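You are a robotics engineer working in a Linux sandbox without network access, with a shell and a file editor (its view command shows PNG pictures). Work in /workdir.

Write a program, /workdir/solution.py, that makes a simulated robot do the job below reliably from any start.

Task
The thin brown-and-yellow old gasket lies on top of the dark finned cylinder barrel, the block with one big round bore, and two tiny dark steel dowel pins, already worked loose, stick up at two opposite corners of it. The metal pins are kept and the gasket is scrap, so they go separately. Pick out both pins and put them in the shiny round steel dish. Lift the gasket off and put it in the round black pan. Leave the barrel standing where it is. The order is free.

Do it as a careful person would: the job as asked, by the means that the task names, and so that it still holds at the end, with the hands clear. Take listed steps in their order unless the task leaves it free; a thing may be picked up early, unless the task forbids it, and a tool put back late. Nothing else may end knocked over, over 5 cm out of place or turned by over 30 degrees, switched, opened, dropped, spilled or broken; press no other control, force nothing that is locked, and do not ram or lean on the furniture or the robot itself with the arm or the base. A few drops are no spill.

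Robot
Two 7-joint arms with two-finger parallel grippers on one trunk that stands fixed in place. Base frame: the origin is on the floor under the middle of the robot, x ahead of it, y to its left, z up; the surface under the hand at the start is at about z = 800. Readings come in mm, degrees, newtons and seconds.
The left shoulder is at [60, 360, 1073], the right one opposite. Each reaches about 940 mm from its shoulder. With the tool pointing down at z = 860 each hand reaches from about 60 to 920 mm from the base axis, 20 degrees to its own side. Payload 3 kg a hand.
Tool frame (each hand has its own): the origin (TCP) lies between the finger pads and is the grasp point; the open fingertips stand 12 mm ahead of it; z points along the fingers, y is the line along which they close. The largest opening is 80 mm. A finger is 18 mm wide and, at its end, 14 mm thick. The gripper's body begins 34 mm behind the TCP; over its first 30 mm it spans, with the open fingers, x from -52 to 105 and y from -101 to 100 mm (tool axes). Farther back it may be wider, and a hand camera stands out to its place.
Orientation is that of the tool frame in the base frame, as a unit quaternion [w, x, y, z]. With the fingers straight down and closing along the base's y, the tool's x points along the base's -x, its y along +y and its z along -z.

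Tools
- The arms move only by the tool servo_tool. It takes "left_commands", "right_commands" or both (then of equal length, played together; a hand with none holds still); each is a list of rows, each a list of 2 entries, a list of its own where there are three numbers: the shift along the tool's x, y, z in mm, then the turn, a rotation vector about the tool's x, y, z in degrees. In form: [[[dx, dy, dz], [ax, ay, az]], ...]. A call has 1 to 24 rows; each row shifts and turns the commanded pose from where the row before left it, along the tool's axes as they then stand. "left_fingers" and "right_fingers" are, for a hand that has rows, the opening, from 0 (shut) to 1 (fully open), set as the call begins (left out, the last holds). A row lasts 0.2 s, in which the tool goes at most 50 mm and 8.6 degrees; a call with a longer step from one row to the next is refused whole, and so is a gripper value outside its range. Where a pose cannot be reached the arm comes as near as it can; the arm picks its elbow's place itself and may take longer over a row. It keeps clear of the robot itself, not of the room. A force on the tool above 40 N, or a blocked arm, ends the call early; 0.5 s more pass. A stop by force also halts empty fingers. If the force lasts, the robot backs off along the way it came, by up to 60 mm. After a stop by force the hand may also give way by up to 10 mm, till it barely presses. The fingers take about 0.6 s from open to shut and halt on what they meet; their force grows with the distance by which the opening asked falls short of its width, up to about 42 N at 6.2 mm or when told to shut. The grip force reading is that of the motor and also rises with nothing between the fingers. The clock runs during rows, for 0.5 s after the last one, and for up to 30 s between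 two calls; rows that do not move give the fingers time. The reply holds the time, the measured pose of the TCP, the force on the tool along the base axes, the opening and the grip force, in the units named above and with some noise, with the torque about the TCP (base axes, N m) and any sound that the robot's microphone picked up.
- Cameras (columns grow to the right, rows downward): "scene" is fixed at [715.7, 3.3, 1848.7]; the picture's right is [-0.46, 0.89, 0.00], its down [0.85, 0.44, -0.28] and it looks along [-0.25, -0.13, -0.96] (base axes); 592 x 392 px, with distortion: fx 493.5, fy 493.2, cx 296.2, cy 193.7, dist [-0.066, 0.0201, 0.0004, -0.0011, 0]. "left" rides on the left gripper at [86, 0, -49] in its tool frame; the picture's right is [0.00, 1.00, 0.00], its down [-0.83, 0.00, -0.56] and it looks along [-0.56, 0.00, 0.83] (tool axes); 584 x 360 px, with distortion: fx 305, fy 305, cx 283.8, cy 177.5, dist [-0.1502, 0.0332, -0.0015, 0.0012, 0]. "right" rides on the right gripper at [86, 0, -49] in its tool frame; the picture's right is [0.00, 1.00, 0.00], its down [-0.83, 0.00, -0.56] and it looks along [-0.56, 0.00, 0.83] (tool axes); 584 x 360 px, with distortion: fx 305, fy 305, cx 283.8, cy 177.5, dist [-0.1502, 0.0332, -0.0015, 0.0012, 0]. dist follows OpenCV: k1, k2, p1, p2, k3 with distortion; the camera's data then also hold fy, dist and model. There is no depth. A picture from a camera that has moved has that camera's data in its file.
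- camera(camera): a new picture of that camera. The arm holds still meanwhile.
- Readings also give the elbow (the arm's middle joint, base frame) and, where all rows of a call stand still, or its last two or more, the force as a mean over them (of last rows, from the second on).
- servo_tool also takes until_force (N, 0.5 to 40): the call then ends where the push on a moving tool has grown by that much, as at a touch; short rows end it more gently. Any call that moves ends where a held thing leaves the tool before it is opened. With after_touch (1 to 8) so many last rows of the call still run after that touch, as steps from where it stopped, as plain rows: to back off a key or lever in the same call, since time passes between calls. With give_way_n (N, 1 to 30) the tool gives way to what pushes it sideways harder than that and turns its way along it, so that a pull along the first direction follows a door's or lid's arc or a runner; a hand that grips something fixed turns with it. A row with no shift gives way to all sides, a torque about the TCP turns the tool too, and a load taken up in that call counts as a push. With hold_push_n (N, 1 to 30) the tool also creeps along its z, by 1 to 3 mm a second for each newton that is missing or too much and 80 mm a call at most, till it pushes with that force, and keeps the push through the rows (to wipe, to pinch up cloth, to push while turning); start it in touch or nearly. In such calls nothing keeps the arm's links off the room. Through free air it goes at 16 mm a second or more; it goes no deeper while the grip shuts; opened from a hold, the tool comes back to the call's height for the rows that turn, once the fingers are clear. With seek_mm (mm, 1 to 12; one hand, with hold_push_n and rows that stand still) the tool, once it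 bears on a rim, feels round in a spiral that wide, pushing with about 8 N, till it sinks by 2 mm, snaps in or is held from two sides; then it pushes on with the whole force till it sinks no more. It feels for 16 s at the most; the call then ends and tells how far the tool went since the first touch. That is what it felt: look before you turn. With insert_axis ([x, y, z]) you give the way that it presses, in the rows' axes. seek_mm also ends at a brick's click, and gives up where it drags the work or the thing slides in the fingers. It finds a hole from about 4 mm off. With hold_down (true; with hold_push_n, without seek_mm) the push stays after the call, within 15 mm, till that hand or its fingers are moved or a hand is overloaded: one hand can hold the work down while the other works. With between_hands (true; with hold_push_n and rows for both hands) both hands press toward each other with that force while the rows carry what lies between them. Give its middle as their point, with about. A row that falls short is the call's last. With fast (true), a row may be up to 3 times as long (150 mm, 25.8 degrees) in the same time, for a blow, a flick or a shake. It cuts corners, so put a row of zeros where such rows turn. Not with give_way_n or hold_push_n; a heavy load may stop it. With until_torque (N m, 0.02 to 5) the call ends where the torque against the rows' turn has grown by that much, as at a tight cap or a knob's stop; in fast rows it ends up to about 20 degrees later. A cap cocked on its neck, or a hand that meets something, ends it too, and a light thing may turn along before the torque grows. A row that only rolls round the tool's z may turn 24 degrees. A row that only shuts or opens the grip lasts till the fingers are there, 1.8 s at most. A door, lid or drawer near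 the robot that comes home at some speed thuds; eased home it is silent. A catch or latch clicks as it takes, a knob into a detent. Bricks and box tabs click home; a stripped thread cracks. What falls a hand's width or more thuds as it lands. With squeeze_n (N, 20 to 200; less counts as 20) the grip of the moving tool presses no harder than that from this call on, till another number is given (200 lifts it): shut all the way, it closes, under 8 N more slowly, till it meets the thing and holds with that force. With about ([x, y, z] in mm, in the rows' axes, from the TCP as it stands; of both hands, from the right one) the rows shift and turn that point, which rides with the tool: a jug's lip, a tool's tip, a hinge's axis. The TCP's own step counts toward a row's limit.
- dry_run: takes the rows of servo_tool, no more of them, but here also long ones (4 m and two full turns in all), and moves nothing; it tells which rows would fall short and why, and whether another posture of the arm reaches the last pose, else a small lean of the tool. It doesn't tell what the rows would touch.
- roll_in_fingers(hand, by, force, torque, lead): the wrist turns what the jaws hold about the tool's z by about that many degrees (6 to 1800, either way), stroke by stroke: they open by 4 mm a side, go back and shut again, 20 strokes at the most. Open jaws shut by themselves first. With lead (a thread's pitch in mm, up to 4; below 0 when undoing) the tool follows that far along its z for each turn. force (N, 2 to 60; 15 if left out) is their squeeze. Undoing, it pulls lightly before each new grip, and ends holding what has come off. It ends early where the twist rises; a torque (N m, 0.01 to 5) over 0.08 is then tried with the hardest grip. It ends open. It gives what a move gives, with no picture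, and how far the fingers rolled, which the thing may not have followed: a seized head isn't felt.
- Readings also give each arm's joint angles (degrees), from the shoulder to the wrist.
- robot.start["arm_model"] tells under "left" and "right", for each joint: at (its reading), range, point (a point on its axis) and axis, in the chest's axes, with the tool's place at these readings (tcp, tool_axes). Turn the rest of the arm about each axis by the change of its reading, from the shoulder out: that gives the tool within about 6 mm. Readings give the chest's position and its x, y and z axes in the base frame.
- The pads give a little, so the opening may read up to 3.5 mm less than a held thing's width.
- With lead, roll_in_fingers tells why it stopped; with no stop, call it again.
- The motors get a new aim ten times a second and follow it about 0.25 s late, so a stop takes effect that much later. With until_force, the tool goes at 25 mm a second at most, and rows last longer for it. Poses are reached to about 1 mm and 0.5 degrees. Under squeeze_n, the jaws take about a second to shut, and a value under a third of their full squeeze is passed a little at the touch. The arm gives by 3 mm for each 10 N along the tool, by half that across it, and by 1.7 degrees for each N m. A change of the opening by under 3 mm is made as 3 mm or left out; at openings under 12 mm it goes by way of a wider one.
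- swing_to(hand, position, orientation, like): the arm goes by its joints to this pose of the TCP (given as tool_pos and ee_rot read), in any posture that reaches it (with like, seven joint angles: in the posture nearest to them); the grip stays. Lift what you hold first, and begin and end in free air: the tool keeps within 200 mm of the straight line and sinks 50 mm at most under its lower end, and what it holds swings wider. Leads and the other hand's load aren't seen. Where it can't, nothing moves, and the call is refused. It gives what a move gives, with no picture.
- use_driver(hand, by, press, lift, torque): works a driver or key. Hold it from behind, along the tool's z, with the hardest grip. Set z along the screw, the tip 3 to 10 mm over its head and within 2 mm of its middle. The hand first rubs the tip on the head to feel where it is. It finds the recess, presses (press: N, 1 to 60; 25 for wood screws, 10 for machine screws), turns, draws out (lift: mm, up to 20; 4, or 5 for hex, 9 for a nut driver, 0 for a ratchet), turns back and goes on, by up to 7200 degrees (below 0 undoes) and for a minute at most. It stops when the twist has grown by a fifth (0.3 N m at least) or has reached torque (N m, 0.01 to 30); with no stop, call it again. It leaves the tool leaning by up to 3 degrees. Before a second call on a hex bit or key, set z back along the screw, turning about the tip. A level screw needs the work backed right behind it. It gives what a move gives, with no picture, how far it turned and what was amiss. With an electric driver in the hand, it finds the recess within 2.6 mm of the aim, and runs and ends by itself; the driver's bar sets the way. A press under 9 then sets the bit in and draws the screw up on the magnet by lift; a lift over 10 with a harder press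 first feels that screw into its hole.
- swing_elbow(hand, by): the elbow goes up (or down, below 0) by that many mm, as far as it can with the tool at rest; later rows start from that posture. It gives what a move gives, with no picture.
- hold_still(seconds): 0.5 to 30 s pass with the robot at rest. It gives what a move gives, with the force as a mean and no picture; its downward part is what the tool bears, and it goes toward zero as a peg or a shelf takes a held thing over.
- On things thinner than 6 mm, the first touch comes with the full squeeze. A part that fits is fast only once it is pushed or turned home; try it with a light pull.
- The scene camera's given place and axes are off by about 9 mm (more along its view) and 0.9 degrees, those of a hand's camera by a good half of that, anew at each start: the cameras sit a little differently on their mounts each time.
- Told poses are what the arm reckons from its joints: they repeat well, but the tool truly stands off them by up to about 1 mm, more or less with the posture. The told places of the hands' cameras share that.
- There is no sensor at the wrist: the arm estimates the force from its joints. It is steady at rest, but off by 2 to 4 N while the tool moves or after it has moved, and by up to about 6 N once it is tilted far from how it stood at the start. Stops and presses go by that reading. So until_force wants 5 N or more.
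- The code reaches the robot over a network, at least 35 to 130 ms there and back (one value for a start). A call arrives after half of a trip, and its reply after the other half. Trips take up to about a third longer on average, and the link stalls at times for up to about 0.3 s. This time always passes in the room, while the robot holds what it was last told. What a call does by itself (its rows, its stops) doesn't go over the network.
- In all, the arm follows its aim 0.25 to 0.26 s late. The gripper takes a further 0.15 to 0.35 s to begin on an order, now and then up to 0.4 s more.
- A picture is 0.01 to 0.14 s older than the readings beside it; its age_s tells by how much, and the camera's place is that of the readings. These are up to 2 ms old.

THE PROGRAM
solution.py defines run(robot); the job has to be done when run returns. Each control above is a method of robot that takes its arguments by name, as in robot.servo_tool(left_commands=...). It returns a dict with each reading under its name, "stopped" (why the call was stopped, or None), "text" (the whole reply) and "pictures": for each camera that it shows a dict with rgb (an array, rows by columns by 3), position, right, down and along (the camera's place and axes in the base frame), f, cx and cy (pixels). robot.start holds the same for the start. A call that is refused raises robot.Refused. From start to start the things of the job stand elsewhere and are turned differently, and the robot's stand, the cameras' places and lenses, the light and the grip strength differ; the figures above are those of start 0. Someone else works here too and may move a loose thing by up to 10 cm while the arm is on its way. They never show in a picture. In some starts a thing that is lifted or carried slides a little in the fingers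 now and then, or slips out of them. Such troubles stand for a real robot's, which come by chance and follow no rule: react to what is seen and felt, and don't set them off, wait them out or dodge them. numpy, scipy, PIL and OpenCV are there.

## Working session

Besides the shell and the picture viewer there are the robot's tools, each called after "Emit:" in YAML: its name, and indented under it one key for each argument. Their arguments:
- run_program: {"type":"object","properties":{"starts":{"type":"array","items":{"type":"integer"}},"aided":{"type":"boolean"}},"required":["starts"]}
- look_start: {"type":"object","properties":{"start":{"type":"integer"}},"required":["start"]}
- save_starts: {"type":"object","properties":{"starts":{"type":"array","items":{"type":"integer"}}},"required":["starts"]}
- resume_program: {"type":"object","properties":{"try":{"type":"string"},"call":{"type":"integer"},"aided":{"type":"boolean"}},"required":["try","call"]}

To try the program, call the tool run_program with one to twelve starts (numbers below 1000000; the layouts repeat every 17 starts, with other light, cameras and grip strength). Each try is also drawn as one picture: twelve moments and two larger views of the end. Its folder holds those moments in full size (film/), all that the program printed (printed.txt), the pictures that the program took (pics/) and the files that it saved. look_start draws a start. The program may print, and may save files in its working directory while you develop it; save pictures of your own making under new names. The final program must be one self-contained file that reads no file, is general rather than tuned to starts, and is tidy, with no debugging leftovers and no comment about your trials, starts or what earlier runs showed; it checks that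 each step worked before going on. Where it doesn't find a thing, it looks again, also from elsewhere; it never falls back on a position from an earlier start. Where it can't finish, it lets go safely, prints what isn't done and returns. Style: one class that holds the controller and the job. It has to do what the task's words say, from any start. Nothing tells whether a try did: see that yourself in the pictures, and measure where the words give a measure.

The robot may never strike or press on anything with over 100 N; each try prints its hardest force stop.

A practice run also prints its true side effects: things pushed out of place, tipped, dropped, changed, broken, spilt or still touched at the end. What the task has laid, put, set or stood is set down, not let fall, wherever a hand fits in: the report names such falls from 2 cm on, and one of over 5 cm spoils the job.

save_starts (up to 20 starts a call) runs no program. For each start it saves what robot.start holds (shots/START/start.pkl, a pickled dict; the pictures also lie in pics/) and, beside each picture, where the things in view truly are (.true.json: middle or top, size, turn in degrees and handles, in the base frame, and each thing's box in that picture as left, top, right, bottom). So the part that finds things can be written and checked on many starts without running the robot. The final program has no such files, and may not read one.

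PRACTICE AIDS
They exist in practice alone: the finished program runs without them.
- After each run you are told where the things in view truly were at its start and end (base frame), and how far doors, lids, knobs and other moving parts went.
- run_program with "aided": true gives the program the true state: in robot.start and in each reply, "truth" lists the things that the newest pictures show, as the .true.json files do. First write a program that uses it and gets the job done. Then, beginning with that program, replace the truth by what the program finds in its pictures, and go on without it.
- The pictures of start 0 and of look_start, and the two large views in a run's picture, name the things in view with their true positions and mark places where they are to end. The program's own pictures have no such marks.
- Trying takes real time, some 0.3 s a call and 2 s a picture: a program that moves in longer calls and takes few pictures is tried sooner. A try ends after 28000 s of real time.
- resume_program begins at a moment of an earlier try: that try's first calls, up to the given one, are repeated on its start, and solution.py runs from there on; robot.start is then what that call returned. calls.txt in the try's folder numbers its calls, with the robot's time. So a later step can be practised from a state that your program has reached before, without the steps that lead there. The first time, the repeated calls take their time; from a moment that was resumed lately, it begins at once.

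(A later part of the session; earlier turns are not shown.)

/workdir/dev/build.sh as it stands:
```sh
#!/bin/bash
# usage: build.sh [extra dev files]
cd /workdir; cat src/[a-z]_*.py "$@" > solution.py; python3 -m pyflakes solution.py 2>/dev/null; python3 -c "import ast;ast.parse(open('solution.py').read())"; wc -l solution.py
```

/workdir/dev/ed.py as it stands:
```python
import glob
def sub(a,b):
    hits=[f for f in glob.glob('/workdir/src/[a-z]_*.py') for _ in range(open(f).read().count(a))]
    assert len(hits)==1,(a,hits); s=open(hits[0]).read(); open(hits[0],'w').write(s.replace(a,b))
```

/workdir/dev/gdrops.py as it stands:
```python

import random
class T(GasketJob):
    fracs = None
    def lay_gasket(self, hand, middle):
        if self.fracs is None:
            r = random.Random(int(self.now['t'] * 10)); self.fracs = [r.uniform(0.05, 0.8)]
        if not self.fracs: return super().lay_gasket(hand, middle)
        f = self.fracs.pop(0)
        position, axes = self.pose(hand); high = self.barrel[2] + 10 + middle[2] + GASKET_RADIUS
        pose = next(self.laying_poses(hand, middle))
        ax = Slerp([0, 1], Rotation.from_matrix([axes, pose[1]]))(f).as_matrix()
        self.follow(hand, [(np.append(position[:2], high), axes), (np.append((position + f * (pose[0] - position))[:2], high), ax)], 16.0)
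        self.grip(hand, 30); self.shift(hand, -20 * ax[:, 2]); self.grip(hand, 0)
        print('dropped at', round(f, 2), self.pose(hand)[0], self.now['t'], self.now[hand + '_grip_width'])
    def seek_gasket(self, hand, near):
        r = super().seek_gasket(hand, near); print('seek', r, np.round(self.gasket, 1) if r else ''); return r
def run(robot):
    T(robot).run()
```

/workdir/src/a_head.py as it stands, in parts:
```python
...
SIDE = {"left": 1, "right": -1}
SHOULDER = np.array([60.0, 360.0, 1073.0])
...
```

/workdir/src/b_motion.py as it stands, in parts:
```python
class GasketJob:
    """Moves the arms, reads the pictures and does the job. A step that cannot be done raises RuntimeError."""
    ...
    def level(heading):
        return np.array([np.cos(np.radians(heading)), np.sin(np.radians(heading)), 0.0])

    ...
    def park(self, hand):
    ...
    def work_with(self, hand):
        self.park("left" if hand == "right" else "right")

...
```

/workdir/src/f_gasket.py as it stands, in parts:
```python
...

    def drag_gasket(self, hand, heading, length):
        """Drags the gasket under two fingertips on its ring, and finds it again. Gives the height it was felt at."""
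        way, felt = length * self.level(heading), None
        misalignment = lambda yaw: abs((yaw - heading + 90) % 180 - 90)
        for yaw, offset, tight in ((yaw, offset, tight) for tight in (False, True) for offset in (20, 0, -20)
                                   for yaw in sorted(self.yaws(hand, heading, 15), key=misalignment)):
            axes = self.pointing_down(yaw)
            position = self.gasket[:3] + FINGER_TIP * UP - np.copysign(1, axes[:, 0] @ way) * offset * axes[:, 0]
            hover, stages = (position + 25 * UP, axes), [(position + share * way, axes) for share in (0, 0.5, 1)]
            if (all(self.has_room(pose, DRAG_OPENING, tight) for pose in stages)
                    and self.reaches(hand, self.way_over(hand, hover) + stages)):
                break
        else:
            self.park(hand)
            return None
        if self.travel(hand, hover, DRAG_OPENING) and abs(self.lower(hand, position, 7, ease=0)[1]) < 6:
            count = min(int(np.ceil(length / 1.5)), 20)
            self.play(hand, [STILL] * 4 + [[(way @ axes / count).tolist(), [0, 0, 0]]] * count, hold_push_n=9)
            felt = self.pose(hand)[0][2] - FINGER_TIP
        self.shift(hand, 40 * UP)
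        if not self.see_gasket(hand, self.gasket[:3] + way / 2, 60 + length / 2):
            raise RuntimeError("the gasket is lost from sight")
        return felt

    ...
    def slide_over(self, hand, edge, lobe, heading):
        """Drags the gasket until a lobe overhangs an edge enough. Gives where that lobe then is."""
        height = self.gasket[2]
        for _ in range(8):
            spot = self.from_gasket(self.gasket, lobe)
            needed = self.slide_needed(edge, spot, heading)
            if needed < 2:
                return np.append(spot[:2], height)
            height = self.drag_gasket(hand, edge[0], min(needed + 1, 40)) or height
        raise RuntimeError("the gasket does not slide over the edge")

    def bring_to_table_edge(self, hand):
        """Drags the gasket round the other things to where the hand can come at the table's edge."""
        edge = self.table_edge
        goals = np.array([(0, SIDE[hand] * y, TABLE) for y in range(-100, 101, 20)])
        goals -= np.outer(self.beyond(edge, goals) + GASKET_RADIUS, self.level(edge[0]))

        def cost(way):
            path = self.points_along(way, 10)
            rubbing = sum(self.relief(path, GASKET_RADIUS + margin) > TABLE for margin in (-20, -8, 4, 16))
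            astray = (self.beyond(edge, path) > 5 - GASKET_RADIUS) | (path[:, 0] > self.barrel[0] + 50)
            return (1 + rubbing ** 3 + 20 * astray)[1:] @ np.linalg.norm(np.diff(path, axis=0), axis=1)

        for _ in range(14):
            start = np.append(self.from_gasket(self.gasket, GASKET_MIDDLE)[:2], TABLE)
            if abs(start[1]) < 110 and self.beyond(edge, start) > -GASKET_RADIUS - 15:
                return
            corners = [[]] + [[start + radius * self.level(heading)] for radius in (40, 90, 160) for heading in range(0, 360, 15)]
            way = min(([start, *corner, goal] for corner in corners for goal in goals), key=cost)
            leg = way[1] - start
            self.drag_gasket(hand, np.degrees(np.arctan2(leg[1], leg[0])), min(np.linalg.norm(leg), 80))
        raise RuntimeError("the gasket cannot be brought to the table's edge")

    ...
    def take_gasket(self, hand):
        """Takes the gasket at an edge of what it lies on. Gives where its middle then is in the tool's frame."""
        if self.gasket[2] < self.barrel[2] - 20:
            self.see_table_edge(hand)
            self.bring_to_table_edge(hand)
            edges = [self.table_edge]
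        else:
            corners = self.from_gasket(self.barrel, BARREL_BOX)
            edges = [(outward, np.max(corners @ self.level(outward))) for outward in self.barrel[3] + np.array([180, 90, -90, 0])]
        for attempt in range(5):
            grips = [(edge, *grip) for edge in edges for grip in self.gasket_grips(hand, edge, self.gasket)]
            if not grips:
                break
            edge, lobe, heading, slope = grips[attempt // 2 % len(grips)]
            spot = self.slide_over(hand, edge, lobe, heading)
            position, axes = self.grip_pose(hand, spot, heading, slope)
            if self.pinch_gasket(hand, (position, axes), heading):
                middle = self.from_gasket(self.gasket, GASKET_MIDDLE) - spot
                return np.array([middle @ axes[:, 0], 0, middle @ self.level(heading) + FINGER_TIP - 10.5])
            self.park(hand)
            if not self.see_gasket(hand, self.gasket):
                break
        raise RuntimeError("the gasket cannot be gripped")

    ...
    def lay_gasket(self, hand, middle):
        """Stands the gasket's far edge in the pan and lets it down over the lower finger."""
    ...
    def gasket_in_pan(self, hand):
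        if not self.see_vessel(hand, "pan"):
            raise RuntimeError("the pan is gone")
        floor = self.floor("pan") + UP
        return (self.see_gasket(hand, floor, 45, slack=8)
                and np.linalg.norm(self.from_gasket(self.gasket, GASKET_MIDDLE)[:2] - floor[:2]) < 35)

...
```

```bash
cd /workdir; awk '/> seek_gasket/{f=1} f' runs/030_start56/log.txt | grep -A22 "> pinch_gasket" | sed 's/^ *//' | cut -c1-210 | head -48; for s in 57 58 60 61; do echo $s; awk '/> seek_gasket/{f=1} f' runs/030_start$s/log.txt | grep "pinch_gasket\|> drag" | sed 's/^ *//' | cut -c1-110 | tr '\n' ';'; echo; done
```

```text
> pinch_gasket left ([256.6, 97.4, 806.5],z[0.77, -0.0, -0.64]) 360.00
> line_up left (([231.6, 97.4, 806.5],z[0.77, -0.0, -0.64]),([256.6, 97.4, 806.5],z[0.77, -0.0, -0.64]),([256.6, 97.4, 874.0],z[0.77, -0.0, -0.64]))
> swing left ([231.6, 97.4, 1080.0],z[0.77, -0.0, -0.64]) (45,20,-10,..7,55)
follow left ([267.5, 98.4, 1080.0],z[-0.01, 0.0, -1.0]) 30.00 -> True | t383.1 p[266.7, 98.1, 1080.7] F[-0.6, 1.4, -0.9] w79.8  q[51, -39, 0, 153, 0, 66, 51]
< swing True | t385.3 p[231.5, 97.1, 1080.0] F[-1.0, 3.3, 4.0] w79.8  q[92, -52, -9, 168, -61, 74, 20]
< line_up True
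follow left ([231.6, 97.4, 846.5],z[0.77, -0.0, -0.64]) -> True | t387.2 p[231.0, 97.9, 846.6] F[-2.0, 2.1, 5.5] w30.8  q[96, -3, -22, 168, -93, 48, 70]
follow left ([231.6, 97.4, 806.5],z[0.77, -0.0, -0.64]) 5.00 -> True | t389.6 p[231.8, 96.9, 806.5] F[-1.2, 0.6, 5.1] w30.8  q[96, 8, -21, 164, -98, 45, 80]
follow left ([256.6, 97.4, 806.5],z[0.77, -0.0, -0.64]) 3.00 -> True | t391.9 p[257.2, 97.0, 806.4] F[-3.6, 2.1, 4.5] w30.8  q[93, 9, -23, 163, -103, 43, 80]
grip left 0 -> None | t393.7 p[256.7, 97.0, 807.1] F[-3.8, 2.8, 4.3] w0.0 he held thing left the tool; th
follow left ([256.6, 97.4, 874.0],z[0.77, -0.0, -0.64]) 4.00 -> True | t397.6 p[257.0, 96.9, 873.6] F[-2.2, 0.7, 3.1] w0.0  q[91, -10, -23, 169, -94, 49, 62]
> holds_gasket left
< holds_gasket False
follow left ([256.6, 97.4, 806.5],z[0.77, -0.0, -0.64]) 4.00 -> True | t403.9 p[257.3, 96.9, 806.9] F[-1.6, 1.7, 5.0] w0.0  q[91, 9, -21, 163, -102, 45, 80]
grip left 30.00 -> None | t405.6 p[257.3, 96.8, 806.9] F[-1.7, 1.6, 5.0] w30.1 
follow left ([232.3, 96.8, 806.9],z[0.77, 0.0, -0.64]) 5.00 -> True | t407.1 p[231.6, 97.2, 807.4] F[1.5, 0.7, 2.7] w30.1  q[93, 7, -18, 164, -98, 46, 80]
< pinch_gasket False
> swing left ([420.0, 470.0, 1150.0],z[0.0, -0.0, -1.0]) (0,-20,0,..7,0)
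follow left ([231.6, 97.2, 1080.0],z[0.77, 0.0, -0.64]) 30.00 -> True | t409.7 p[231.6, 96.5, 1080.2] F[-2.4, 1.7, 2.4] w30.1  q[96, -53, -12, 167, -63, 76, 21]
< swing True | t412.8 p[419.4, 470.2, 1150.1] F[-0.5, -0.4, 0.9] w30.1  q[11, -36, -23, 138, -13, 76, -23]
> see_gasket left [296.8, 98.7, 801.2, 46.0]
follow left ([263.5, 98.7, 927.7],z[0.0, 0.0, -1.0]) -> True | t417.0 p[262.1, 99.8, 926.6] F[-0.3, 2.6, 1.5] w80.1  q[32, -25, 22, 167, 15, 37, 41]
picture left -> pic #43
--
> pinch_gasket left ([257.3, 21.2, 806.1],z[0.77, -0.0, -0.64]) 360.00
> line_up left (([232.3, 21.2, 806.1],z[0.77, -0.0, -0.64]),([257.3, 21.2, 806.1],z[0.77, -0.0, -0.64]),([257.3, 21.2, 873.6],z[0.77, -0.0, -0.64]))
> swing left ([232.3, 21.2, 1080.0],z[0.77, -0.0, -0.64]) (45,20,-10,..7,55)
follow left ([264.6, 18.1, 1080.0],z[-0.0, -0.0, -1.0]) 30.00 -> True | t460.7 p[263.8, 18.1, 1079.8] F[-0.8, 1.3, -0.1] w79.8  q[30, -29, 26, 144, 14, 63, 47]
< swing True | t463.1 p[232.2, 21.1, 1079.9] F[-2.4, 2.8, 4.5] w79.8  q[84, -33, -2, 156, -58, 65, 23]
< line_up True
follow left ([232.3, 21.2, 846.1],z[0.77, -0.0, -0.64]) -> True | t464.9 p[230.5, 21.0, 846.1] F[-3.7, 2.1, 4.9] w31.1  q[77, 5, 0, 156, -86, 48, 66]
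follow left ([232.3, 21.2, 806.1],z[0.77, -0.0, -0.64]) 5.00 -> True | t467.3 p[232.4, 20.6, 806.2] F[-1.9, 1.4, 4.8] w30.8  q[80, 13, -2, 153, -91, 47, 73]
follow left ([257.3, 21.2, 806.1],z[0.77, -0.0, -0.64]) 3.00 -> True | t469.6 p[257.3, 21.6, 805.9] F[-3.0, 1.3, 3.7] w30.8  q[78, 14, -4, 152, -95, 46, 73]
grip left 0 -> None | t471.8 p[257.1, 21.1, 807.4] F[-2.4, 1.5, 6.8] w10.8 
follow left ([257.3, 21.2, 873.6],z[0.77, -0.0, -0.64]) 4.00 -> True | t475.7 p[257.9, 21.1, 873.1] F[-3.1, 0.1, 3.9] w1.0  q[77, 0, -4, 157, -86, 46, 60]
> holds_gasket left
< holds_gasket True
< pinch_gasket True
< take_gasket [3.8, 0.0, 48.0]
> lay_gasket left [3.8, 0.0, 48.0]
follow left ([457.5, 399.4, 1004.3],z[0.4, 0.43, -0.81]) 16.00 -> True | t486.3 p[458.0, 398.3, 1003.2] F[-1.5, 0.1, 1.5] w1.0  q[45, -38, -44, 160, -78, 53, 13]
> vessel_stays left pan
picture left -> pic #47
find_vessel pic pan [464.0, 412.0, 853.0] 110 -> [464.0, 412.0, 853.0] cpu0.0
picture left -> pic #48
find_vessel pic pan [464.0, 412.0, 853.0] 110 -> [464.0, 412.0, 853.0] cpu0.0
< vessel_stays True
57
> drag_gasket left -90.00 40.00;> drag_gasket left -160.19 80;> drag_gasket left -159.42 33.91;> drag_gasket left 181.50 38.81;> drag_gasket left 181.50 9.41;> drag_gasket left 181.50 4.68;> drag_gasket left 181.50 3.34;> drag_gasket left 181.50 3.67;> pinch_gasket left ([409.1, 6.0, 805.3],z[0.87, 0.02, -0.5]) 361.50;< pinch_gasket True;
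58
> drag_gasket left -45.00 80;> drag_gasket left -90.00 80;> drag_gasket left -105.00 80;> drag_gasket left -105.00 40.00;> drag_gasket left -135.00 40.00;> drag_gasket left -162.85 80;> drag_gasket left -165.00 80;> drag_gasket left -177.36 56.18;> drag_gasket left 181.00 39.20;> drag_gasket left 181.00 16.63;> drag_gasket left 181.00 5.26;> pinch_gasket left ([358.3, 69.7, 805.4],z[0.87, 0.02, -0.5]) 361.00;< pinch_gasket True;
60
> drag_gasket left -158.15 34.53;> drag_gasket left 179.00 31.58;> drag_gasket left 179.00 7.81;> pinch_gasket left ([361.2, 92.7, 805.6],z[0.87, -0.02, -0.5]) 359.00;< pinch_gasket True;
61
> drag_gasket left -170.18 50.14;> drag_gasket left -168.86 22.12;> drag_gasket left 180.00 27.13;> drag_gasket left 180.00 6.56;> pinch_gasket left ([360.1, -45.7, 805.2],z[0.87, -0.0, -0.5]) 360.00;< pinch_gasket True;
```

```bash
cd /workdir; python3 - <<'E'
exec(open('dev/ed.py').read())
sub('''    def drag_gasket(self, hand, heading, length):
        """Drags the gasket under two fingertips on its ring, and finds it again. Gives the height it was felt at."""
        way, felt = length * self.level(heading), None
        misalignment = lambda yaw: abs((yaw - heading + 90) % 180 - 90)
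''','''    def drag_gasket(self, hand, heading, length, abreast):
        """Drags the gasket under two fingertips, abreast or in file, and finds it again. Gives its felt height."""
        way, felt = length * self.level(heading), None
        misalignment = lambda yaw: abs((yaw - heading + 90 * abreast) % 180 - 90)
''')
sub("self.drag_gasket(hand, edge[0], min(needed + 1, 40)) or height","self.drag_gasket(hand, edge[0], min(needed + 2, 40), abreast=True) or height")
sub("min(np.linalg.norm(leg), 80))","min(np.linalg.norm(leg), 80), abreast=False)")
sub("        for _ in range(14):\n            start","        for _ in range(20):\n            start")
E
cat > dev/e15.py <<'E'

def run(robot):
    J = GasketJob(robot); h = 'left'
    J.barrel = np.array([529.5, 48.2, 889.1, 0.5]); J.vessels = {'dish': np.array([492., -384, 841]), 'pan': np.array([385., 369, 853])}
    J.mount['left'] = np.array([0.1, 4.1, 2.2, 0.3, 0.0, 0.1])
    print(J.seek_gasket(h, np.array([330, 180, 800.])), J.gasket)
    J.lay_gasket("left", J.take_gasket("left")); J.park("left"); print(J.gasket_in_pan("left"))
E
dev/build.sh dev/trace.py dev/e15.py
```

```text
1167 solution.py
```

Emit:
resume_program:
  try: "030_start64"
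  call: 213

```text
start 64: the program ran to its end; ended at 688 s after 323 calls; force stops 15, the hardest at 40 N; side effects: none; picture: runs/033_start64/film.png
truly, at the start (base frame, mm): dowel pin middle [545.0, 20.0, 896.0], turned -90.0 degrees; steel parts dish middle [492.0, -384.0, 821.0], turned -131.0 degrees; dowel pin middle [515.0, 80.0, 896.0], turned -90.0 degrees; old head gasket middle [545.0, 44.0, 889.0], turned -90.0 degrees; drain pan middle [395.0, 318.0, 826.0], turned -150.0 degrees; cylinder barrel middle [540.0, 48.0, 844.0], turned -90.0 degrees; petrol bottle middle [782.0, 129.0, 843.0], turned 149.0 degrees
truly, at the end (base frame, mm): dowel pin middle [462.0, -379.0, 821.0], turned -138.0 degrees; steel parts dish middle [492.0, -384.0, 821.0], turned -131.0 degrees; dowel pin middle [495.0, -384.0, 821.0], turned -138.0 degrees; old head gasket middle [391.0, 370.0, 805.0], turned -4.0 degrees; drain pan middle [385.0, 370.0, 826.0], turned -149.0 degrees; air filter box middle [684.0, 538.0, 843.0], turned -90.0 degrees; cylinder barrel middle [540.0, 48.0, 844.0], turned -90.0 degrees; pressure plate middle [634.0, 645.0, 812.0], turned -90.0 degrees; large spanner middle [600.0, 725.0, 804.0], turned 144.0 degrees
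True [325.  182.  801.2  14. ]
True
```

```bash
cd /workdir; cat runs/033_start64/log.txt | sed 's/||.*//; s/(the readings are.*//' | cut -c1-170 | grep "push\|> drag\|find_outline\|table_edge (\|pinch" | sed 's/^ *//' | head -75
```

```text
find_outline pic [330.0, 180.0, 800.0] 801.20 160 -> ([326.0, 182.0, 801.2, 14.0],0.92) cpu0.2
find_outline pic [326.0, 182.0, 801.2, 14.0] 801.20 60 -> ([325.0, 182.0, 801.2, 14.0],0.90) cpu0.2
find_table_edge (pic,pic,pic) [245.0, 60.0, 800.0] 100 -> ((180.00,-271.00),0.97) cpu0.1
> drag_gasket left -95.84 80
push t295.8 p[345.0, 173.7, 813.5] F[0.1, 1.5, 2.7] T[-0.25, 0.15, 0.0] stopped in row 7 (left hand): the force on the tool passed its limit at 40 N 
find_outline pic [320.9, 142.2, 801.2] 801.20 100.00 -> ([324.9, 180.2, 801.2, 14.0],0.91) cpu0.2
> drag_gasket left -95.92 80
push t309.3 p[306.0, 179.6, 813.4] F[0.0, 0.6, 1.0] T[-0.3, 0.12, -0.03] stopped in row 6 (left hand): the force on the tool passed its limit at 40 N 
find_outline pic [320.8, 140.4, 801.2] 801.20 100.00 -> ([324.8, 180.4, 801.2, 14.0],0.91) cpu0.2
> drag_gasket left -95.82 80
push t323.1 p[343.5, 168.0, 813.3] F[1.1, -1.4, 7.8] T[0.09, 0.18, 0.07] stopped in row 9 (left hand): the force on the tool passed its limit at 40 N 
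find_outline pic [320.8, 140.6, 801.2] 801.20 100.00 -> ([325.8, 175.6, 801.2, 14.0],0.89) cpu0.2
> drag_gasket left -96.87 77.51
push t336.3 p[346.4, 172.4, 813.4] F[-0.6, 0.6, -0.8] T[-0.09, -0.19, 0.02] stopped in row 6 (left hand): the force on the tool passed its limit at 40 N 
find_outline pic [321.1, 137.2, 801.2] 801.20 98.76 -> ([324.1, 176.2, 801.2, 14.0],0.88) cpu0.2
> drag_gasket left -95.63 77.85
push t349.8 p[303.7, 169.9, 813.7] F[-0.9, 0.8, 0.3] T[-0.22, -0.06, -0.14] stopped in row 8 (left hand): the force on the tool passed its limit at 40 N 
find_outline pic [320.3, 137.4, 801.2] 801.20 98.93 -> ([324.3, 174.4, 801.2, 16.0],0.88) cpu0.2
> drag_gasket left -95.82 76.53
push t363.5 p[343.5, 165.9, 813.5] F[0.5, -1.6, 0.8] T[0.04, -0.03, -0.14] stopped in row 8 (left hand): the force on the tool passed its limit at 40 N 
find_outline pic [320.4, 136.3, 801.2] 801.20 98.27 -> ([324.4, 173.3, 801.2, 16.0],0.89) cpu0.2
> drag_gasket left -95.99 75.48
push t377.7 p[343.0, 156.4, 813.4] F[0.9, 1.7, 0.6] T[-0.33, 0.25, -0.12] stopped in row 10 (left hand): the force on the tool passed its limit at 40 N 
find_outline pic [320.5, 135.8, 801.2] 801.20 97.74 -> ([323.5, 167.8, 801.2, 16.0],0.91) cpu0.2
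> drag_gasket left -95.70 69.88
push t391.0 p[304.0, 167.1, 813.6] F[1.5, 2.0, 1.2] T[-0.5, 0.21, -0.1] stopped in row 7 (left hand): the force on the tool passed its limit at 40 N 
find_outline pic [320.0, 133.0, 801.2] 801.20 94.94 -> ([323.0, 168.0, 801.2, 16.0],0.91) cpu0.2
> drag_gasket left -95.30 70.07
push t404.2 p[343.8, 164.6, 813.4] F[-0.6, 0.0, 1.7] T[-0.21, -0.19, -0.08] stopped in row 6 (left hand): the force on the tool passed its limit at 40 N 
find_outline pic [319.8, 133.2, 801.2] 801.20 95.03 -> ([323.8, 167.2, 801.2, 16.0],0.92) cpu0.2
> drag_gasket left -96.00 69.26
push t421.5 p[336.9, 95.8, 812.6] F[-1.5, 3.9, 9.4] T[0.14, -0.02, 0.1] None 
find_outline pic [320.1, 132.7, 801.2] 801.20 94.63 -> ([321.1, 119.7, 801.2, 14.0],0.91) cpu0.2
> drag_gasket left -102.52 21.55
push t434.9 p[340.8, 115.8, 813.5] F[0.1, -0.2, 0.3] T[-0.08, 0.06, 0.05] stopped in row 6 (left hand): the force on the tool passed its limit at 40 N 
find_outline pic [318.8, 109.2, 801.2] 801.20 70.78 -> ([320.8, 120.2, 801.2, 14.0],0.91) cpu0.2
> drag_gasket left -101.39 21.95
push t450.7 p[297.3, 102.4, 813.3] F[-0.5, 5.4, 8.6] T[-0.1, 0.14, 0.07] None 
find_outline pic [318.6, 109.4, 801.2] 801.20 70.98 -> ([319.6, 104.4, 801.2, 18.0],0.93) cpu0.2
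> drag_gasket left 180.00 28.69
push t467.2 p[313.8, 103.9, 813.5] F[6.3, 1.0, 7.9] T[-0.14, 0.24, 0.01] None 
find_outline pic [305.3, 104.4, 801.2] 801.20 74.35 -> ([302.3, 103.4, 801.2, 18.0],0.88) cpu0.2
> drag_gasket left 180.00 11.35
push t480.6 p[322.3, 102.4, 813.8] F[0.5, 1.7, -0.1] T[-0.18, -0.02, 0.07] stopped in row 7 (left hand): the force on the tool passed its limit at 40 N 
find_outline pic [296.6, 103.4, 801.2] 801.20 65.67 -> ([301.6, 103.4, 801.2, 18.0],0.88) cpu0.2
> drag_gasket left 180.00 10.67
push t494.0 p[319.7, 102.8, 813.5] F[0.2, 1.0, 2.4] T[-0.2, 0.16, -0.01] stopped in row 9 (left hand): the force on the tool passed its limit at 40 N 
find_outline pic [296.3, 103.4, 801.2] 801.20 65.34 -> ([300.3, 102.4, 801.2, 18.0],0.88) cpu0.2
> drag_gasket left 180.00 9.34
push t508.1 p[313.1, 101.9, 813.3] F[3.8, 1.8, 8.1] T[-0.13, 0.28, -0.04] None 
find_outline pic [295.6, 102.4, 801.2] 801.20 64.67 -> ([295.6, 102.4, 801.2, 18.0],0.90) cpu0.2
> drag_gasket left 180.00 4.67
push t521.5 p[313.5, 102.3, 813.5] F[2.9, 1.5, 8.7] T[-0.06, 0.12, -0.03] None 
find_outline pic [293.3, 102.4, 801.2] 801.20 62.33 -> ([294.3, 101.4, 801.2, 18.0],0.87) cpu0.2
> pinch_gasket left ([257.7, 117.2, 806.1],z[0.77, -0.0, -0.64]) 360.00
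< pinch_gasket False
find_outline pic [294.3, 101.4, 801.2, 18.0] 801.20 60 -> ([293.3, 102.4, 801.2, 18.0],0.90) cpu0.2
> pinch_gasket left ([256.7, 118.2, 806.5],z[0.77, -0.0, -0.64]) 360.00
< pinch_gasket False
find_outline pic [293.3, 102.4, 801.2, 18.0] 801.20 60 -> ([294.3, 102.4, 801.2, 18.0],0.87) cpu0.2
> drag_gasket left 180.00 5.20
push t567.4 p[311.4, 101.8, 813.4] F[4.4, 2.0, 10.7] T[0.07, 0.15, -0.14] None 
find_outline pic [291.7, 102.4, 801.2] 801.20 62.60 -> ([291.7, 101.4, 801.2, 18.0],0.88) cpu0.2
> pinch_gasket left ([255.2, 118.2, 806.0],z[0.74, -0.19, -0.64]) 346.00
< pinch_gasket False
find_outline pic [291.7, 101.4, 801.2, 18.0] 801.20 60 -> ([291.7, 101.4, 801.2, 18.0],0.88) cpu0.2
> pinch_gasket left ([255.2, 118.2, 806.5],z[0.74, -0.19, -0.64]) 346.00
< pinch_gasket False
find_outline pic [291.7, 101.4, 801.2, 18.0] 801.20 60 -> ([291.7, 101.4, 801.2, 18.0],0.88) cpu0.2
> pinch_gasket left ([255.2, 116.2, 806.5],z[0.74, 0.19, -0.64]) 374.00
< pinch_gasket True
find_outline pic [385.0, 371.0, 805.0] 805.00 45 -> ([384.0, 356.0, 805.0, 86.0],0.86) cpu0.2
```

```bash
cd /workdir; grep -A12 "> pinch_gasket" runs/033_start64/log.txt | sed 's/^ *//' | cut -c1-210 | grep -v "see_gasket\|picture\|find_" | head -64
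```

```text
> pinch_gasket left ([257.7, 117.2, 806.1],z[0.77, -0.0, -0.64]) 360.00
> line_up left (([232.7, 117.2, 806.1],z[0.77, -0.0, -0.64]),([257.7, 117.2, 806.1],z[0.77, -0.0, -0.64]),([257.7, 117.2, 873.6],z[0.77, -0.0, -0.64]))
> swing left ([232.7, 117.2, 1080.0],z[0.77, -0.0, -0.64]) (45,20,-10,..7,55)
follow left ([260.6, 102.0, 1080.0],z[-0.0, 0.0, -1.0]) 30.00 -> True | t527.8 p[260.3, 102.1, 1079.3] F[0.4, -0.4, -0.3] w79.9  q[27, -44, 22, 154, 16, 68, 37]
< swing True | t530.5 p[233.0, 116.8, 1080.3] F[0.2, 2.5, 0.1] w79.9  q[94, -58, -11, 170, -61, 77, 18]
reaches left ([257.7, 117.2, 873.6],z[0.77, -0.0, -0.64]) -> False
> swing left ([232.7, 117.2, 1080.0],z[0.77, -0.0, -0.64]) (-53,-67,106,..7,0)
follow left ([233.0, 116.8, 1080.3],z[0.76, 0.0, -0.65]) 30.00 -> True | t531.5 p[233.1, 117.0, 1080.4] F[0.1, 2.4, 0.0] w79.9  q[94, -58, -11, 170, -61, 77, 18]
< swing True | t533.1 p[232.4, 117.5, 1080.2] F[0.7, 0.7, 0.9] w79.9  q[65, -60, 13, 173, -44, 58, 5]
reaches left ([257.7, 117.2, 873.6],z[0.77, -0.0, -0.64]) -> False
> swing left ([232.7, 117.2, 1080.0],z[0.77, -0.0, -0.64]) (-20,20,10,..7,-130)
follow left ([232.4, 117.5, 1080.2],z[0.77, 0.0, -0.64]) 30.00 -> True | t534.0 p[232.4, 117.4, 1080.3] F[0.6, 0.6, 0.9] w79.9  q[65, -60, 13, 173, -44, 58, 5]
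< swing True | t534.8 p[232.4, 117.4, 1080.2] F[0.7, 0.6, 0.9] w79.9  q[65, -60, 13, 173, -44, 58, 5]
--
> pinch_gasket left ([256.7, 118.2, 806.5],z[0.77, -0.0, -0.64]) 360.00
> line_up left (([231.7, 118.2, 806.5],z[0.77, -0.0, -0.64]),([256.7, 118.2, 806.5],z[0.77, -0.0, -0.64]),([256.7, 118.2, 874.0],z[0.77, -0.0, -0.64]))
> swing left ([231.7, 118.2, 1080.0],z[0.77, -0.0, -0.64]) (45,20,-10,..7,55)
follow left ([260.4, 102.3, 1080.0],z[0.0, 0.01, -1.0]) 30.00 -> True | t544.5 p[260.5, 103.5, 1080.0] F[-0.3, 0.1, 0.1] w79.9  q[33, -43, 16, 154, 11, 68, 41]
< swing True | t547.1 p[231.8, 118.4, 1080.1] F[0.5, 2.4, -0.8] w79.9  q[95, -59, -11, 171, -62, 78, 19]
reaches left ([256.7, 118.2, 874.0],z[0.77, -0.0, -0.64]) -> False
> swing left ([231.7, 118.2, 1080.0],z[0.77, -0.0, -0.64]) (-53,-67,106,..7,0)
follow left ([231.8, 118.4, 1080.1],z[0.77, -0.0, -0.64]) 30.00 -> True | t548.0 p[231.8, 118.6, 1080.1] F[0.3, 2.3, -0.8] w79.9  q[95, -59, -11, 171, -62, 78, 19]
< swing True | t549.6 p[231.6, 118.7, 1079.5] F[-1.0, 1.5, 1.3] w79.9  q[67, -60, 11, 173, -44, 59, 6]
reaches left ([256.7, 118.2, 874.0],z[0.77, -0.0, -0.64]) -> False
> swing left ([231.7, 118.2, 1080.0],z[0.77, -0.0, -0.64]) (-20,20,10,..7,-130)
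follow left ([231.6, 118.7, 1080.0],z[0.77, 0.0, -0.64]) 30.00 -> True | t550.5 p[231.7, 118.0, 1080.9] F[-0.8, 1.5, -0.2] w79.9  q[67, -60, 11, 173, -44, 59, 6]
< swing True | t551.3 p[231.7, 118.2, 1079.9] F[-0.7, 1.1, 0.1] w79.9  q[67, -60, 11, 173, -44, 59, 6]
--
> pinch_gasket left ([255.2, 118.2, 806.0],z[0.74, -0.19, -0.64]) 346.00
> line_up left (([231.0, 124.2, 806.0],z[0.74, -0.19, -0.64]),([255.2, 118.2, 806.0],z[0.74, -0.19, -0.64]),([255.2, 118.2, 873.5],z[0.74, -0.19, -0.64]))
> swing left ([231.0, 124.2, 1080.0],z[0.74, -0.19, -0.64]) (45,20,-10,..7,55)
follow left ([258.8, 101.8, 1080.0],z[0.0, -0.0, -1.0]) 30.00 -> True | t573.7 p[259.5, 101.1, 1079.8] F[0.5, 0.9, 0.2] w79.9  q[31, -43, 18, 154, 13, 67, 40]
< swing True | t578.6 p[232.3, 124.6, 1078.6] F[-0.8, 0.9, 0.2] w79.9  q[11, -61, 46, 154, -161, -32, 118]
reaches left ([255.2, 118.2, 873.5],z[0.74, -0.19, -0.64]) -> False
> swing left ([231.0, 124.2, 1080.0],z[0.74, -0.19, -0.64]) (-53,-67,106,..7,0)
follow left ([232.3, 124.6, 1080.0],z[0.74, -0.19, -0.64]) 30.00 -> True | t579.5 p[233.3, 124.0, 1079.8] F[-1.0, 2.6, -0.1] w79.9  q[11, -60, 46, 154, -161, -32, 118]
< swing True | t588.1 p[231.9, 124.4, 1079.0] F[1.1, 1.4, 2.0] w79.9  q[27, -46, 48, 154, 163, -32, -197]
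reaches left ([255.2, 118.2, 873.5],z[0.74, -0.19, -0.64]) -> False
> swing left ([231.0, 124.2, 1080.0],z[0.74, -0.19, -0.64]) (-20,20,10,..7,-130)
follow left ([231.9, 124.4, 1080.0],z[0.74, -0.19, -0.64]) 30.00 -> True | t589.0 p[232.2, 124.1, 1080.2] F[1.0, 0.8, 1.6] w79.9  q[27, -46, 48, 154, 163, -32, -197]
< swing True | t589.8 p[232.2, 124.3, 1079.0] F[0.9, 1.1, 2.1] w79.9  q[27, -46, 48, 154, 163, -32, -197]
--
> pinch_gasket left ([255.2, 118.2, 806.5],z[0.74, -0.19, -0.64]) 346.00
> line_up left (([231.0, 124.2, 806.5],z[0.74, -0.19, -0.64]),([255.2, 118.2, 806.5],z[0.74, -0.19, -0.64]),([255.2, 118.2, 874.0],z[0.74, -0.19, -0.64]))
> swing left ([231.0, 124.2, 1080.0],z[0.74, -0.19, -0.64]) (45,20,-10,..7,55)
follow left ([259.4, 101.7, 1080.0],z[0.0, 0.01, -1.0]) 30.00 -> True | t602.5 p[260.2, 103.0, 1080.0] F[-0.7, 0.6, -0.2] w79.9  q[33, -43, 16, 154, 12, 67, 41]
< swing True | t607.4 p[232.3, 124.1, 1078.9] F[-1.0, 1.2, 1.6] w79.9  q[10, -61, 46, 154, -161, -32, 118]
reaches left ([255.2, 118.2, 874.0],z[0.74, -0.19, -0.64]) -> False
> swing left ([231.0, 124.2, 1080.0],z[0.74, -0.19, -0.64]) (-53,-67,106,..7,0)
follow left ([232.3, 124.1, 1080.0],z[0.74, -0.19, -0.64]) 30.00 -> True | t608.3 p[232.3, 123.9, 1079.0] F[-1.0, 1.1, 1.6] w79.9  q[10, -61, 46, 154, -161, -32, 118]
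< swing True | t617.0 p[231.8, 124.2, 1079.2] F[1.1, 1.9, 0.9] w79.9  q[27, -46, 48, 154, 163, -32, -198]
reaches left ([255.2, 118.2, 874.0],z[0.74, -0.19, -0.64]) -> False
> swing left ([231.0, 124.2, 1080.0],z[0.74, -0.19, -0.64]) (-20,20,10,..7,-130)
follow left ([231.8, 124.2, 1080.0],z[0.74, -0.19, -0.64]) 30.00 -> True | t617.9 p[231.9, 124.2, 1079.2] F[1.1, 1.9, 0.9] w79.9  q[27, -46, 48, 154, 163, -32, -198]
< swing True | t618.8 p[231.9, 124.2, 1079.2] F[1.0, 1.8, 0.9] w79.9  q[27, -46, 48, 154, 163, -32, -198]
--
> pinch_gasket left ([255.2, 116.2, 806.5],z[0.74, 0.19, -0.64]) 374.00
> line_up left (([231.0, 110.1, 806.5],z[0.74, 0.19, -0.64]),([255.2, 116.2, 806.5],z[0.74, 0.19, -0.64]),([255.2, 116.2, 874.0],z[0.74, 0.19, -0.64]))
> swing left ([231.0, 110.1, 1080.0],z[0.74, 0.19, -0.64]) (45,20,-10,..7,55)
follow left ([257.0, 101.2, 1080.0],z[-0.01, 0.0, -1.0]) 30.00 -> True | t631.3 p[256.6, 102.5, 1080.6] F[0.3, 0.1, -1.1] w79.9  q[33, -43, 16, 154, 12, 68, 41]
< swing True | t634.0 p[230.7, 109.8, 1079.7] F[0.3, 2.9, 1.8] w79.9  q[103, -47, -16, 162, -58, 89, 33]
< line_up True
follow left ([231.0, 110.1, 846.5],z[0.74, 0.19, -0.64]) -> True | t636.1 p[231.3, 111.1, 847.1] F[1.1, 1.0, -0.5] w30.2  q[103, -2, -27, 166, -77, 52, 70]
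follow left ([231.0, 110.1, 806.5],z[0.74, 0.19, -0.64]) 5.00 -> True | t638.5 p[231.1, 110.3, 806.0] F[1.9, 0.9, 2.7] w30.2  q[102, 9, -26, 163, -81, 46, 78]
```

```bash
cd /workdir; python3 - <<'E'
exec(open('dev/ed.py').read())
sub('''    def drag_gasket(self, hand, heading, length, abreast):
        """Drags the gasket under two fingertips, abreast or in file, and finds it again. Gives its felt height."""
        way, felt = length * self.level(heading), None
        misalignment = lambda yaw: abs((yaw - heading + 90 * abreast) % 180 - 90)
''','''    def drag_gasket(self, hand, heading, length):
        """Drags the gasket under two fingertips on its ring, and finds it again. Gives the height it was felt at."""
        way, felt = length * self.level(heading), None
        misalignment = lambda yaw: abs((yaw - heading + 90) % 180 - 90)
''')
sub("min(needed + 2, 40), abreast=True) or height","min(needed + 1, 40)) or height")
sub('''            self.drag_gasket(hand, np.degrees(np.arctan2(leg[1], leg[0])), min(np.linalg.norm(leg), 80), abreast=False)
''','''            # A folded arm digs in when it drags, so the one that is half stretched does it.
            dragger = min(SIDE, key=lambda arm: abs(np.linalg.norm((start - SHOULDER * (1, SIDE[arm], 1))[:2]) - 520))
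            self.work_with(dragger)
            self.drag_gasket(dragger, np.degrees(np.arctan2(leg[1], leg[0])), min(np.linalg.norm(leg), 80))
''')
sub("for y in range(-100, 101, 20)])","for y in range(-100, 41, 20)])")
sub("if abs(start[1]) < 110 and self","if -115 < SIDE[hand] * start[1] < 55 and self")
sub('''            self.bring_to_table_edge(hand)
''','''            self.bring_to_table_edge(hand)
            self.work_with(hand)
''')
E
grep "calibrate" runs/030_start64/log.txt | head -3 | cut -c1-200
sed -i "s/    print(J.seek_gasket/    J.mount['right'] = np.array(RM)\n    print(J.seek_gasket/" dev/e15.py
RM=$(grep "calibrate" runs/030_start64/log.txt | sed -n 2p | sed 's/.*mount //'); sed -i "s/np.array(RM)/np.array($RM)/" dev/e15.py; dev/build.sh dev/trace.py dev/e15.py
```

```text
        calibrate  -> ([529.6, 49.8, 890.3, -0.1],0.89) mount [-4.8, -4.2, -10.4, -0.4, -0.0, 0.0]
        calibrate  -> ([529.6, 49.7, 890.4, -0.1],0.92) mount [-4.8, -4.0, -10.7, -0.3, -0.1, 0.1]
    calibrate  -> ([530.0, 51.6, 888.8, 0.3],0.94) mount [0.1, 4.1, 2.2, 0.3, 0.0, 0.1]
1172 solution.py
```

Emit:
resume_program:
  try: "030_start64"
  call: 213

```text
start 64: the program ran to its end; ended at 458 s after 132 calls; force stops 0; side effects: none; picture: runs/034_start64/film.png
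truly, at the start (base frame, mm): dowel pin middle [545.0, 20.0, 896.0], turned -90.0 degrees; steel parts dish middle [492.0, -384.0, 821.0], turned -131.0 degrees; dowel pin middle [515.0, 80.0, 896.0], turned -90.0 degrees; old head gasket middle [545.0, 44.0, 889.0], turned -90.0 degrees; drain pan middle [395.0, 318.0, 826.0], turned -150.0 degrees; cylinder barrel middle [540.0, 48.0, 844.0], turned -90.0 degrees; petrol bottle middle [782.0, 129.0, 843.0], turned 149.0 degrees
truly, at the end (base frame, mm): dowel pin middle [462.0, -379.0, 821.0], turned -138.0 degrees; steel parts dish middle [492.0, -384.0, 821.0], turned -131.0 degrees; dowel pin middle [495.0, -384.0, 821.0], turned -138.0 degrees; old head gasket middle [390.0, 369.0, 805.0], turned -5.0 degrees; drain pan middle [385.0, 369.0, 826.0], turned -149.0 degrees; air filter box middle [684.0, 538.0, 843.0], turned -90.0 degrees; cylinder barrel middle [540.0, 48.0, 844.0], turned -90.0 degrees; pressure plate middle [634.0, 645.0, 812.0], turned -90.0 degrees; large spanner middle [600.0, 725.0, 804.0], turned 144.0 degrees
True [325.  183.  801.2  14. ]
True
```

```bash
cd /workdir; cat runs/034_start64/log.txt | sed 's/||.*//; s/(the readings are.*//' | cut -c1-170 | grep "push\|> drag\|find_outline\|table_edge (\|pinch" | sed 's/^ *//' | head -75
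```

```text
find_outline pic [330.0, 180.0, 800.0] 801.20 160 -> ([325.0, 182.0, 801.2, 14.0],0.92) cpu0.2
find_outline pic [325.0, 182.0, 801.2, 14.0] 801.20 60 -> ([325.0, 183.0, 801.2, 14.0],0.89) cpu0.2
find_table_edge (pic,pic,pic) [245.0, 60.0, 800.0] 100 -> ((180.00,-271.00),0.97) cpu0.1
> drag_gasket right -93.38 80
push t304.3 p[322.6, 125.2, 813.3] F[0.3, 6.1, 10.9] T[-0.38, -0.04, 0.16] None 
find_outline pic [322.6, 143.1, 801.2] 801.20 100.00 -> ([322.6, 123.1, 801.2, 16.0],0.91) cpu0.2
> drag_gasket right -94.12 80
push t324.7 p[318.3, 64.1, 813.3] F[-1.2, 5.6, 8.6] T[-0.36, 0.11, 0.13] None 
find_outline pic [319.8, 83.2, 801.2] 801.20 100.00 -> ([318.8, 69.2, 801.2, 16.0],0.92) cpu0.2
> drag_gasket right -94.14 30.98
push t344.9 p[318.7, 61.8, 813.4] F[0.0, 5.0, 9.5] T[-0.04, 0.24, -0.14] None 
find_outline pic [317.6, 53.7, 801.2] 801.20 75.49 -> ([317.6, 47.7, 801.2, 20.0],0.90) cpu0.2
> drag_gasket left 180.00 25.17
push t369.2 p[312.8, 47.3, 813.3] F[3.8, -0.2, 6.7] T[0.03, 0.11, -0.17] None 
find_outline pic [305.1, 47.7, 801.2] 801.20 72.58 -> ([301.1, 48.7, 801.2, 20.0],0.86) cpu0.2
> drag_gasket left 180.00 8.58
push t383.0 p[314.2, 48.4, 813.5] F[4.4, 0.0, 7.0] T[-0.06, 0.11, -0.02] None 
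find_outline pic [296.8, 48.7, 801.2] 801.20 64.29 -> ([295.8, 48.7, 801.2, 20.0],0.86) cpu0.2
> drag_gasket left 180.00 3.29
push t395.4 p[314.6, 47.8, 813.3] F[3.2, 1.5, 6.6] T[0.02, 0.25, -0.01] None 
find_outline pic [294.1, 48.7, 801.2] 801.20 61.65 -> ([294.1, 47.7, 801.2, 20.0],0.85) cpu0.2
> pinch_gasket left ([257.0, 62.3, 805.9],z[0.77, -0.0, -0.64]) 360.00
< pinch_gasket True
find_outline pic [385.0, 371.0, 805.0] 805.00 45 -> ([383.0, 356.0, 805.0, 86.0],0.86) cpu0.2
```

```bash
cd /workdir; dev/build.sh dev/trace.py dev/gdrops.py
```

```text
1183 solution.py
```

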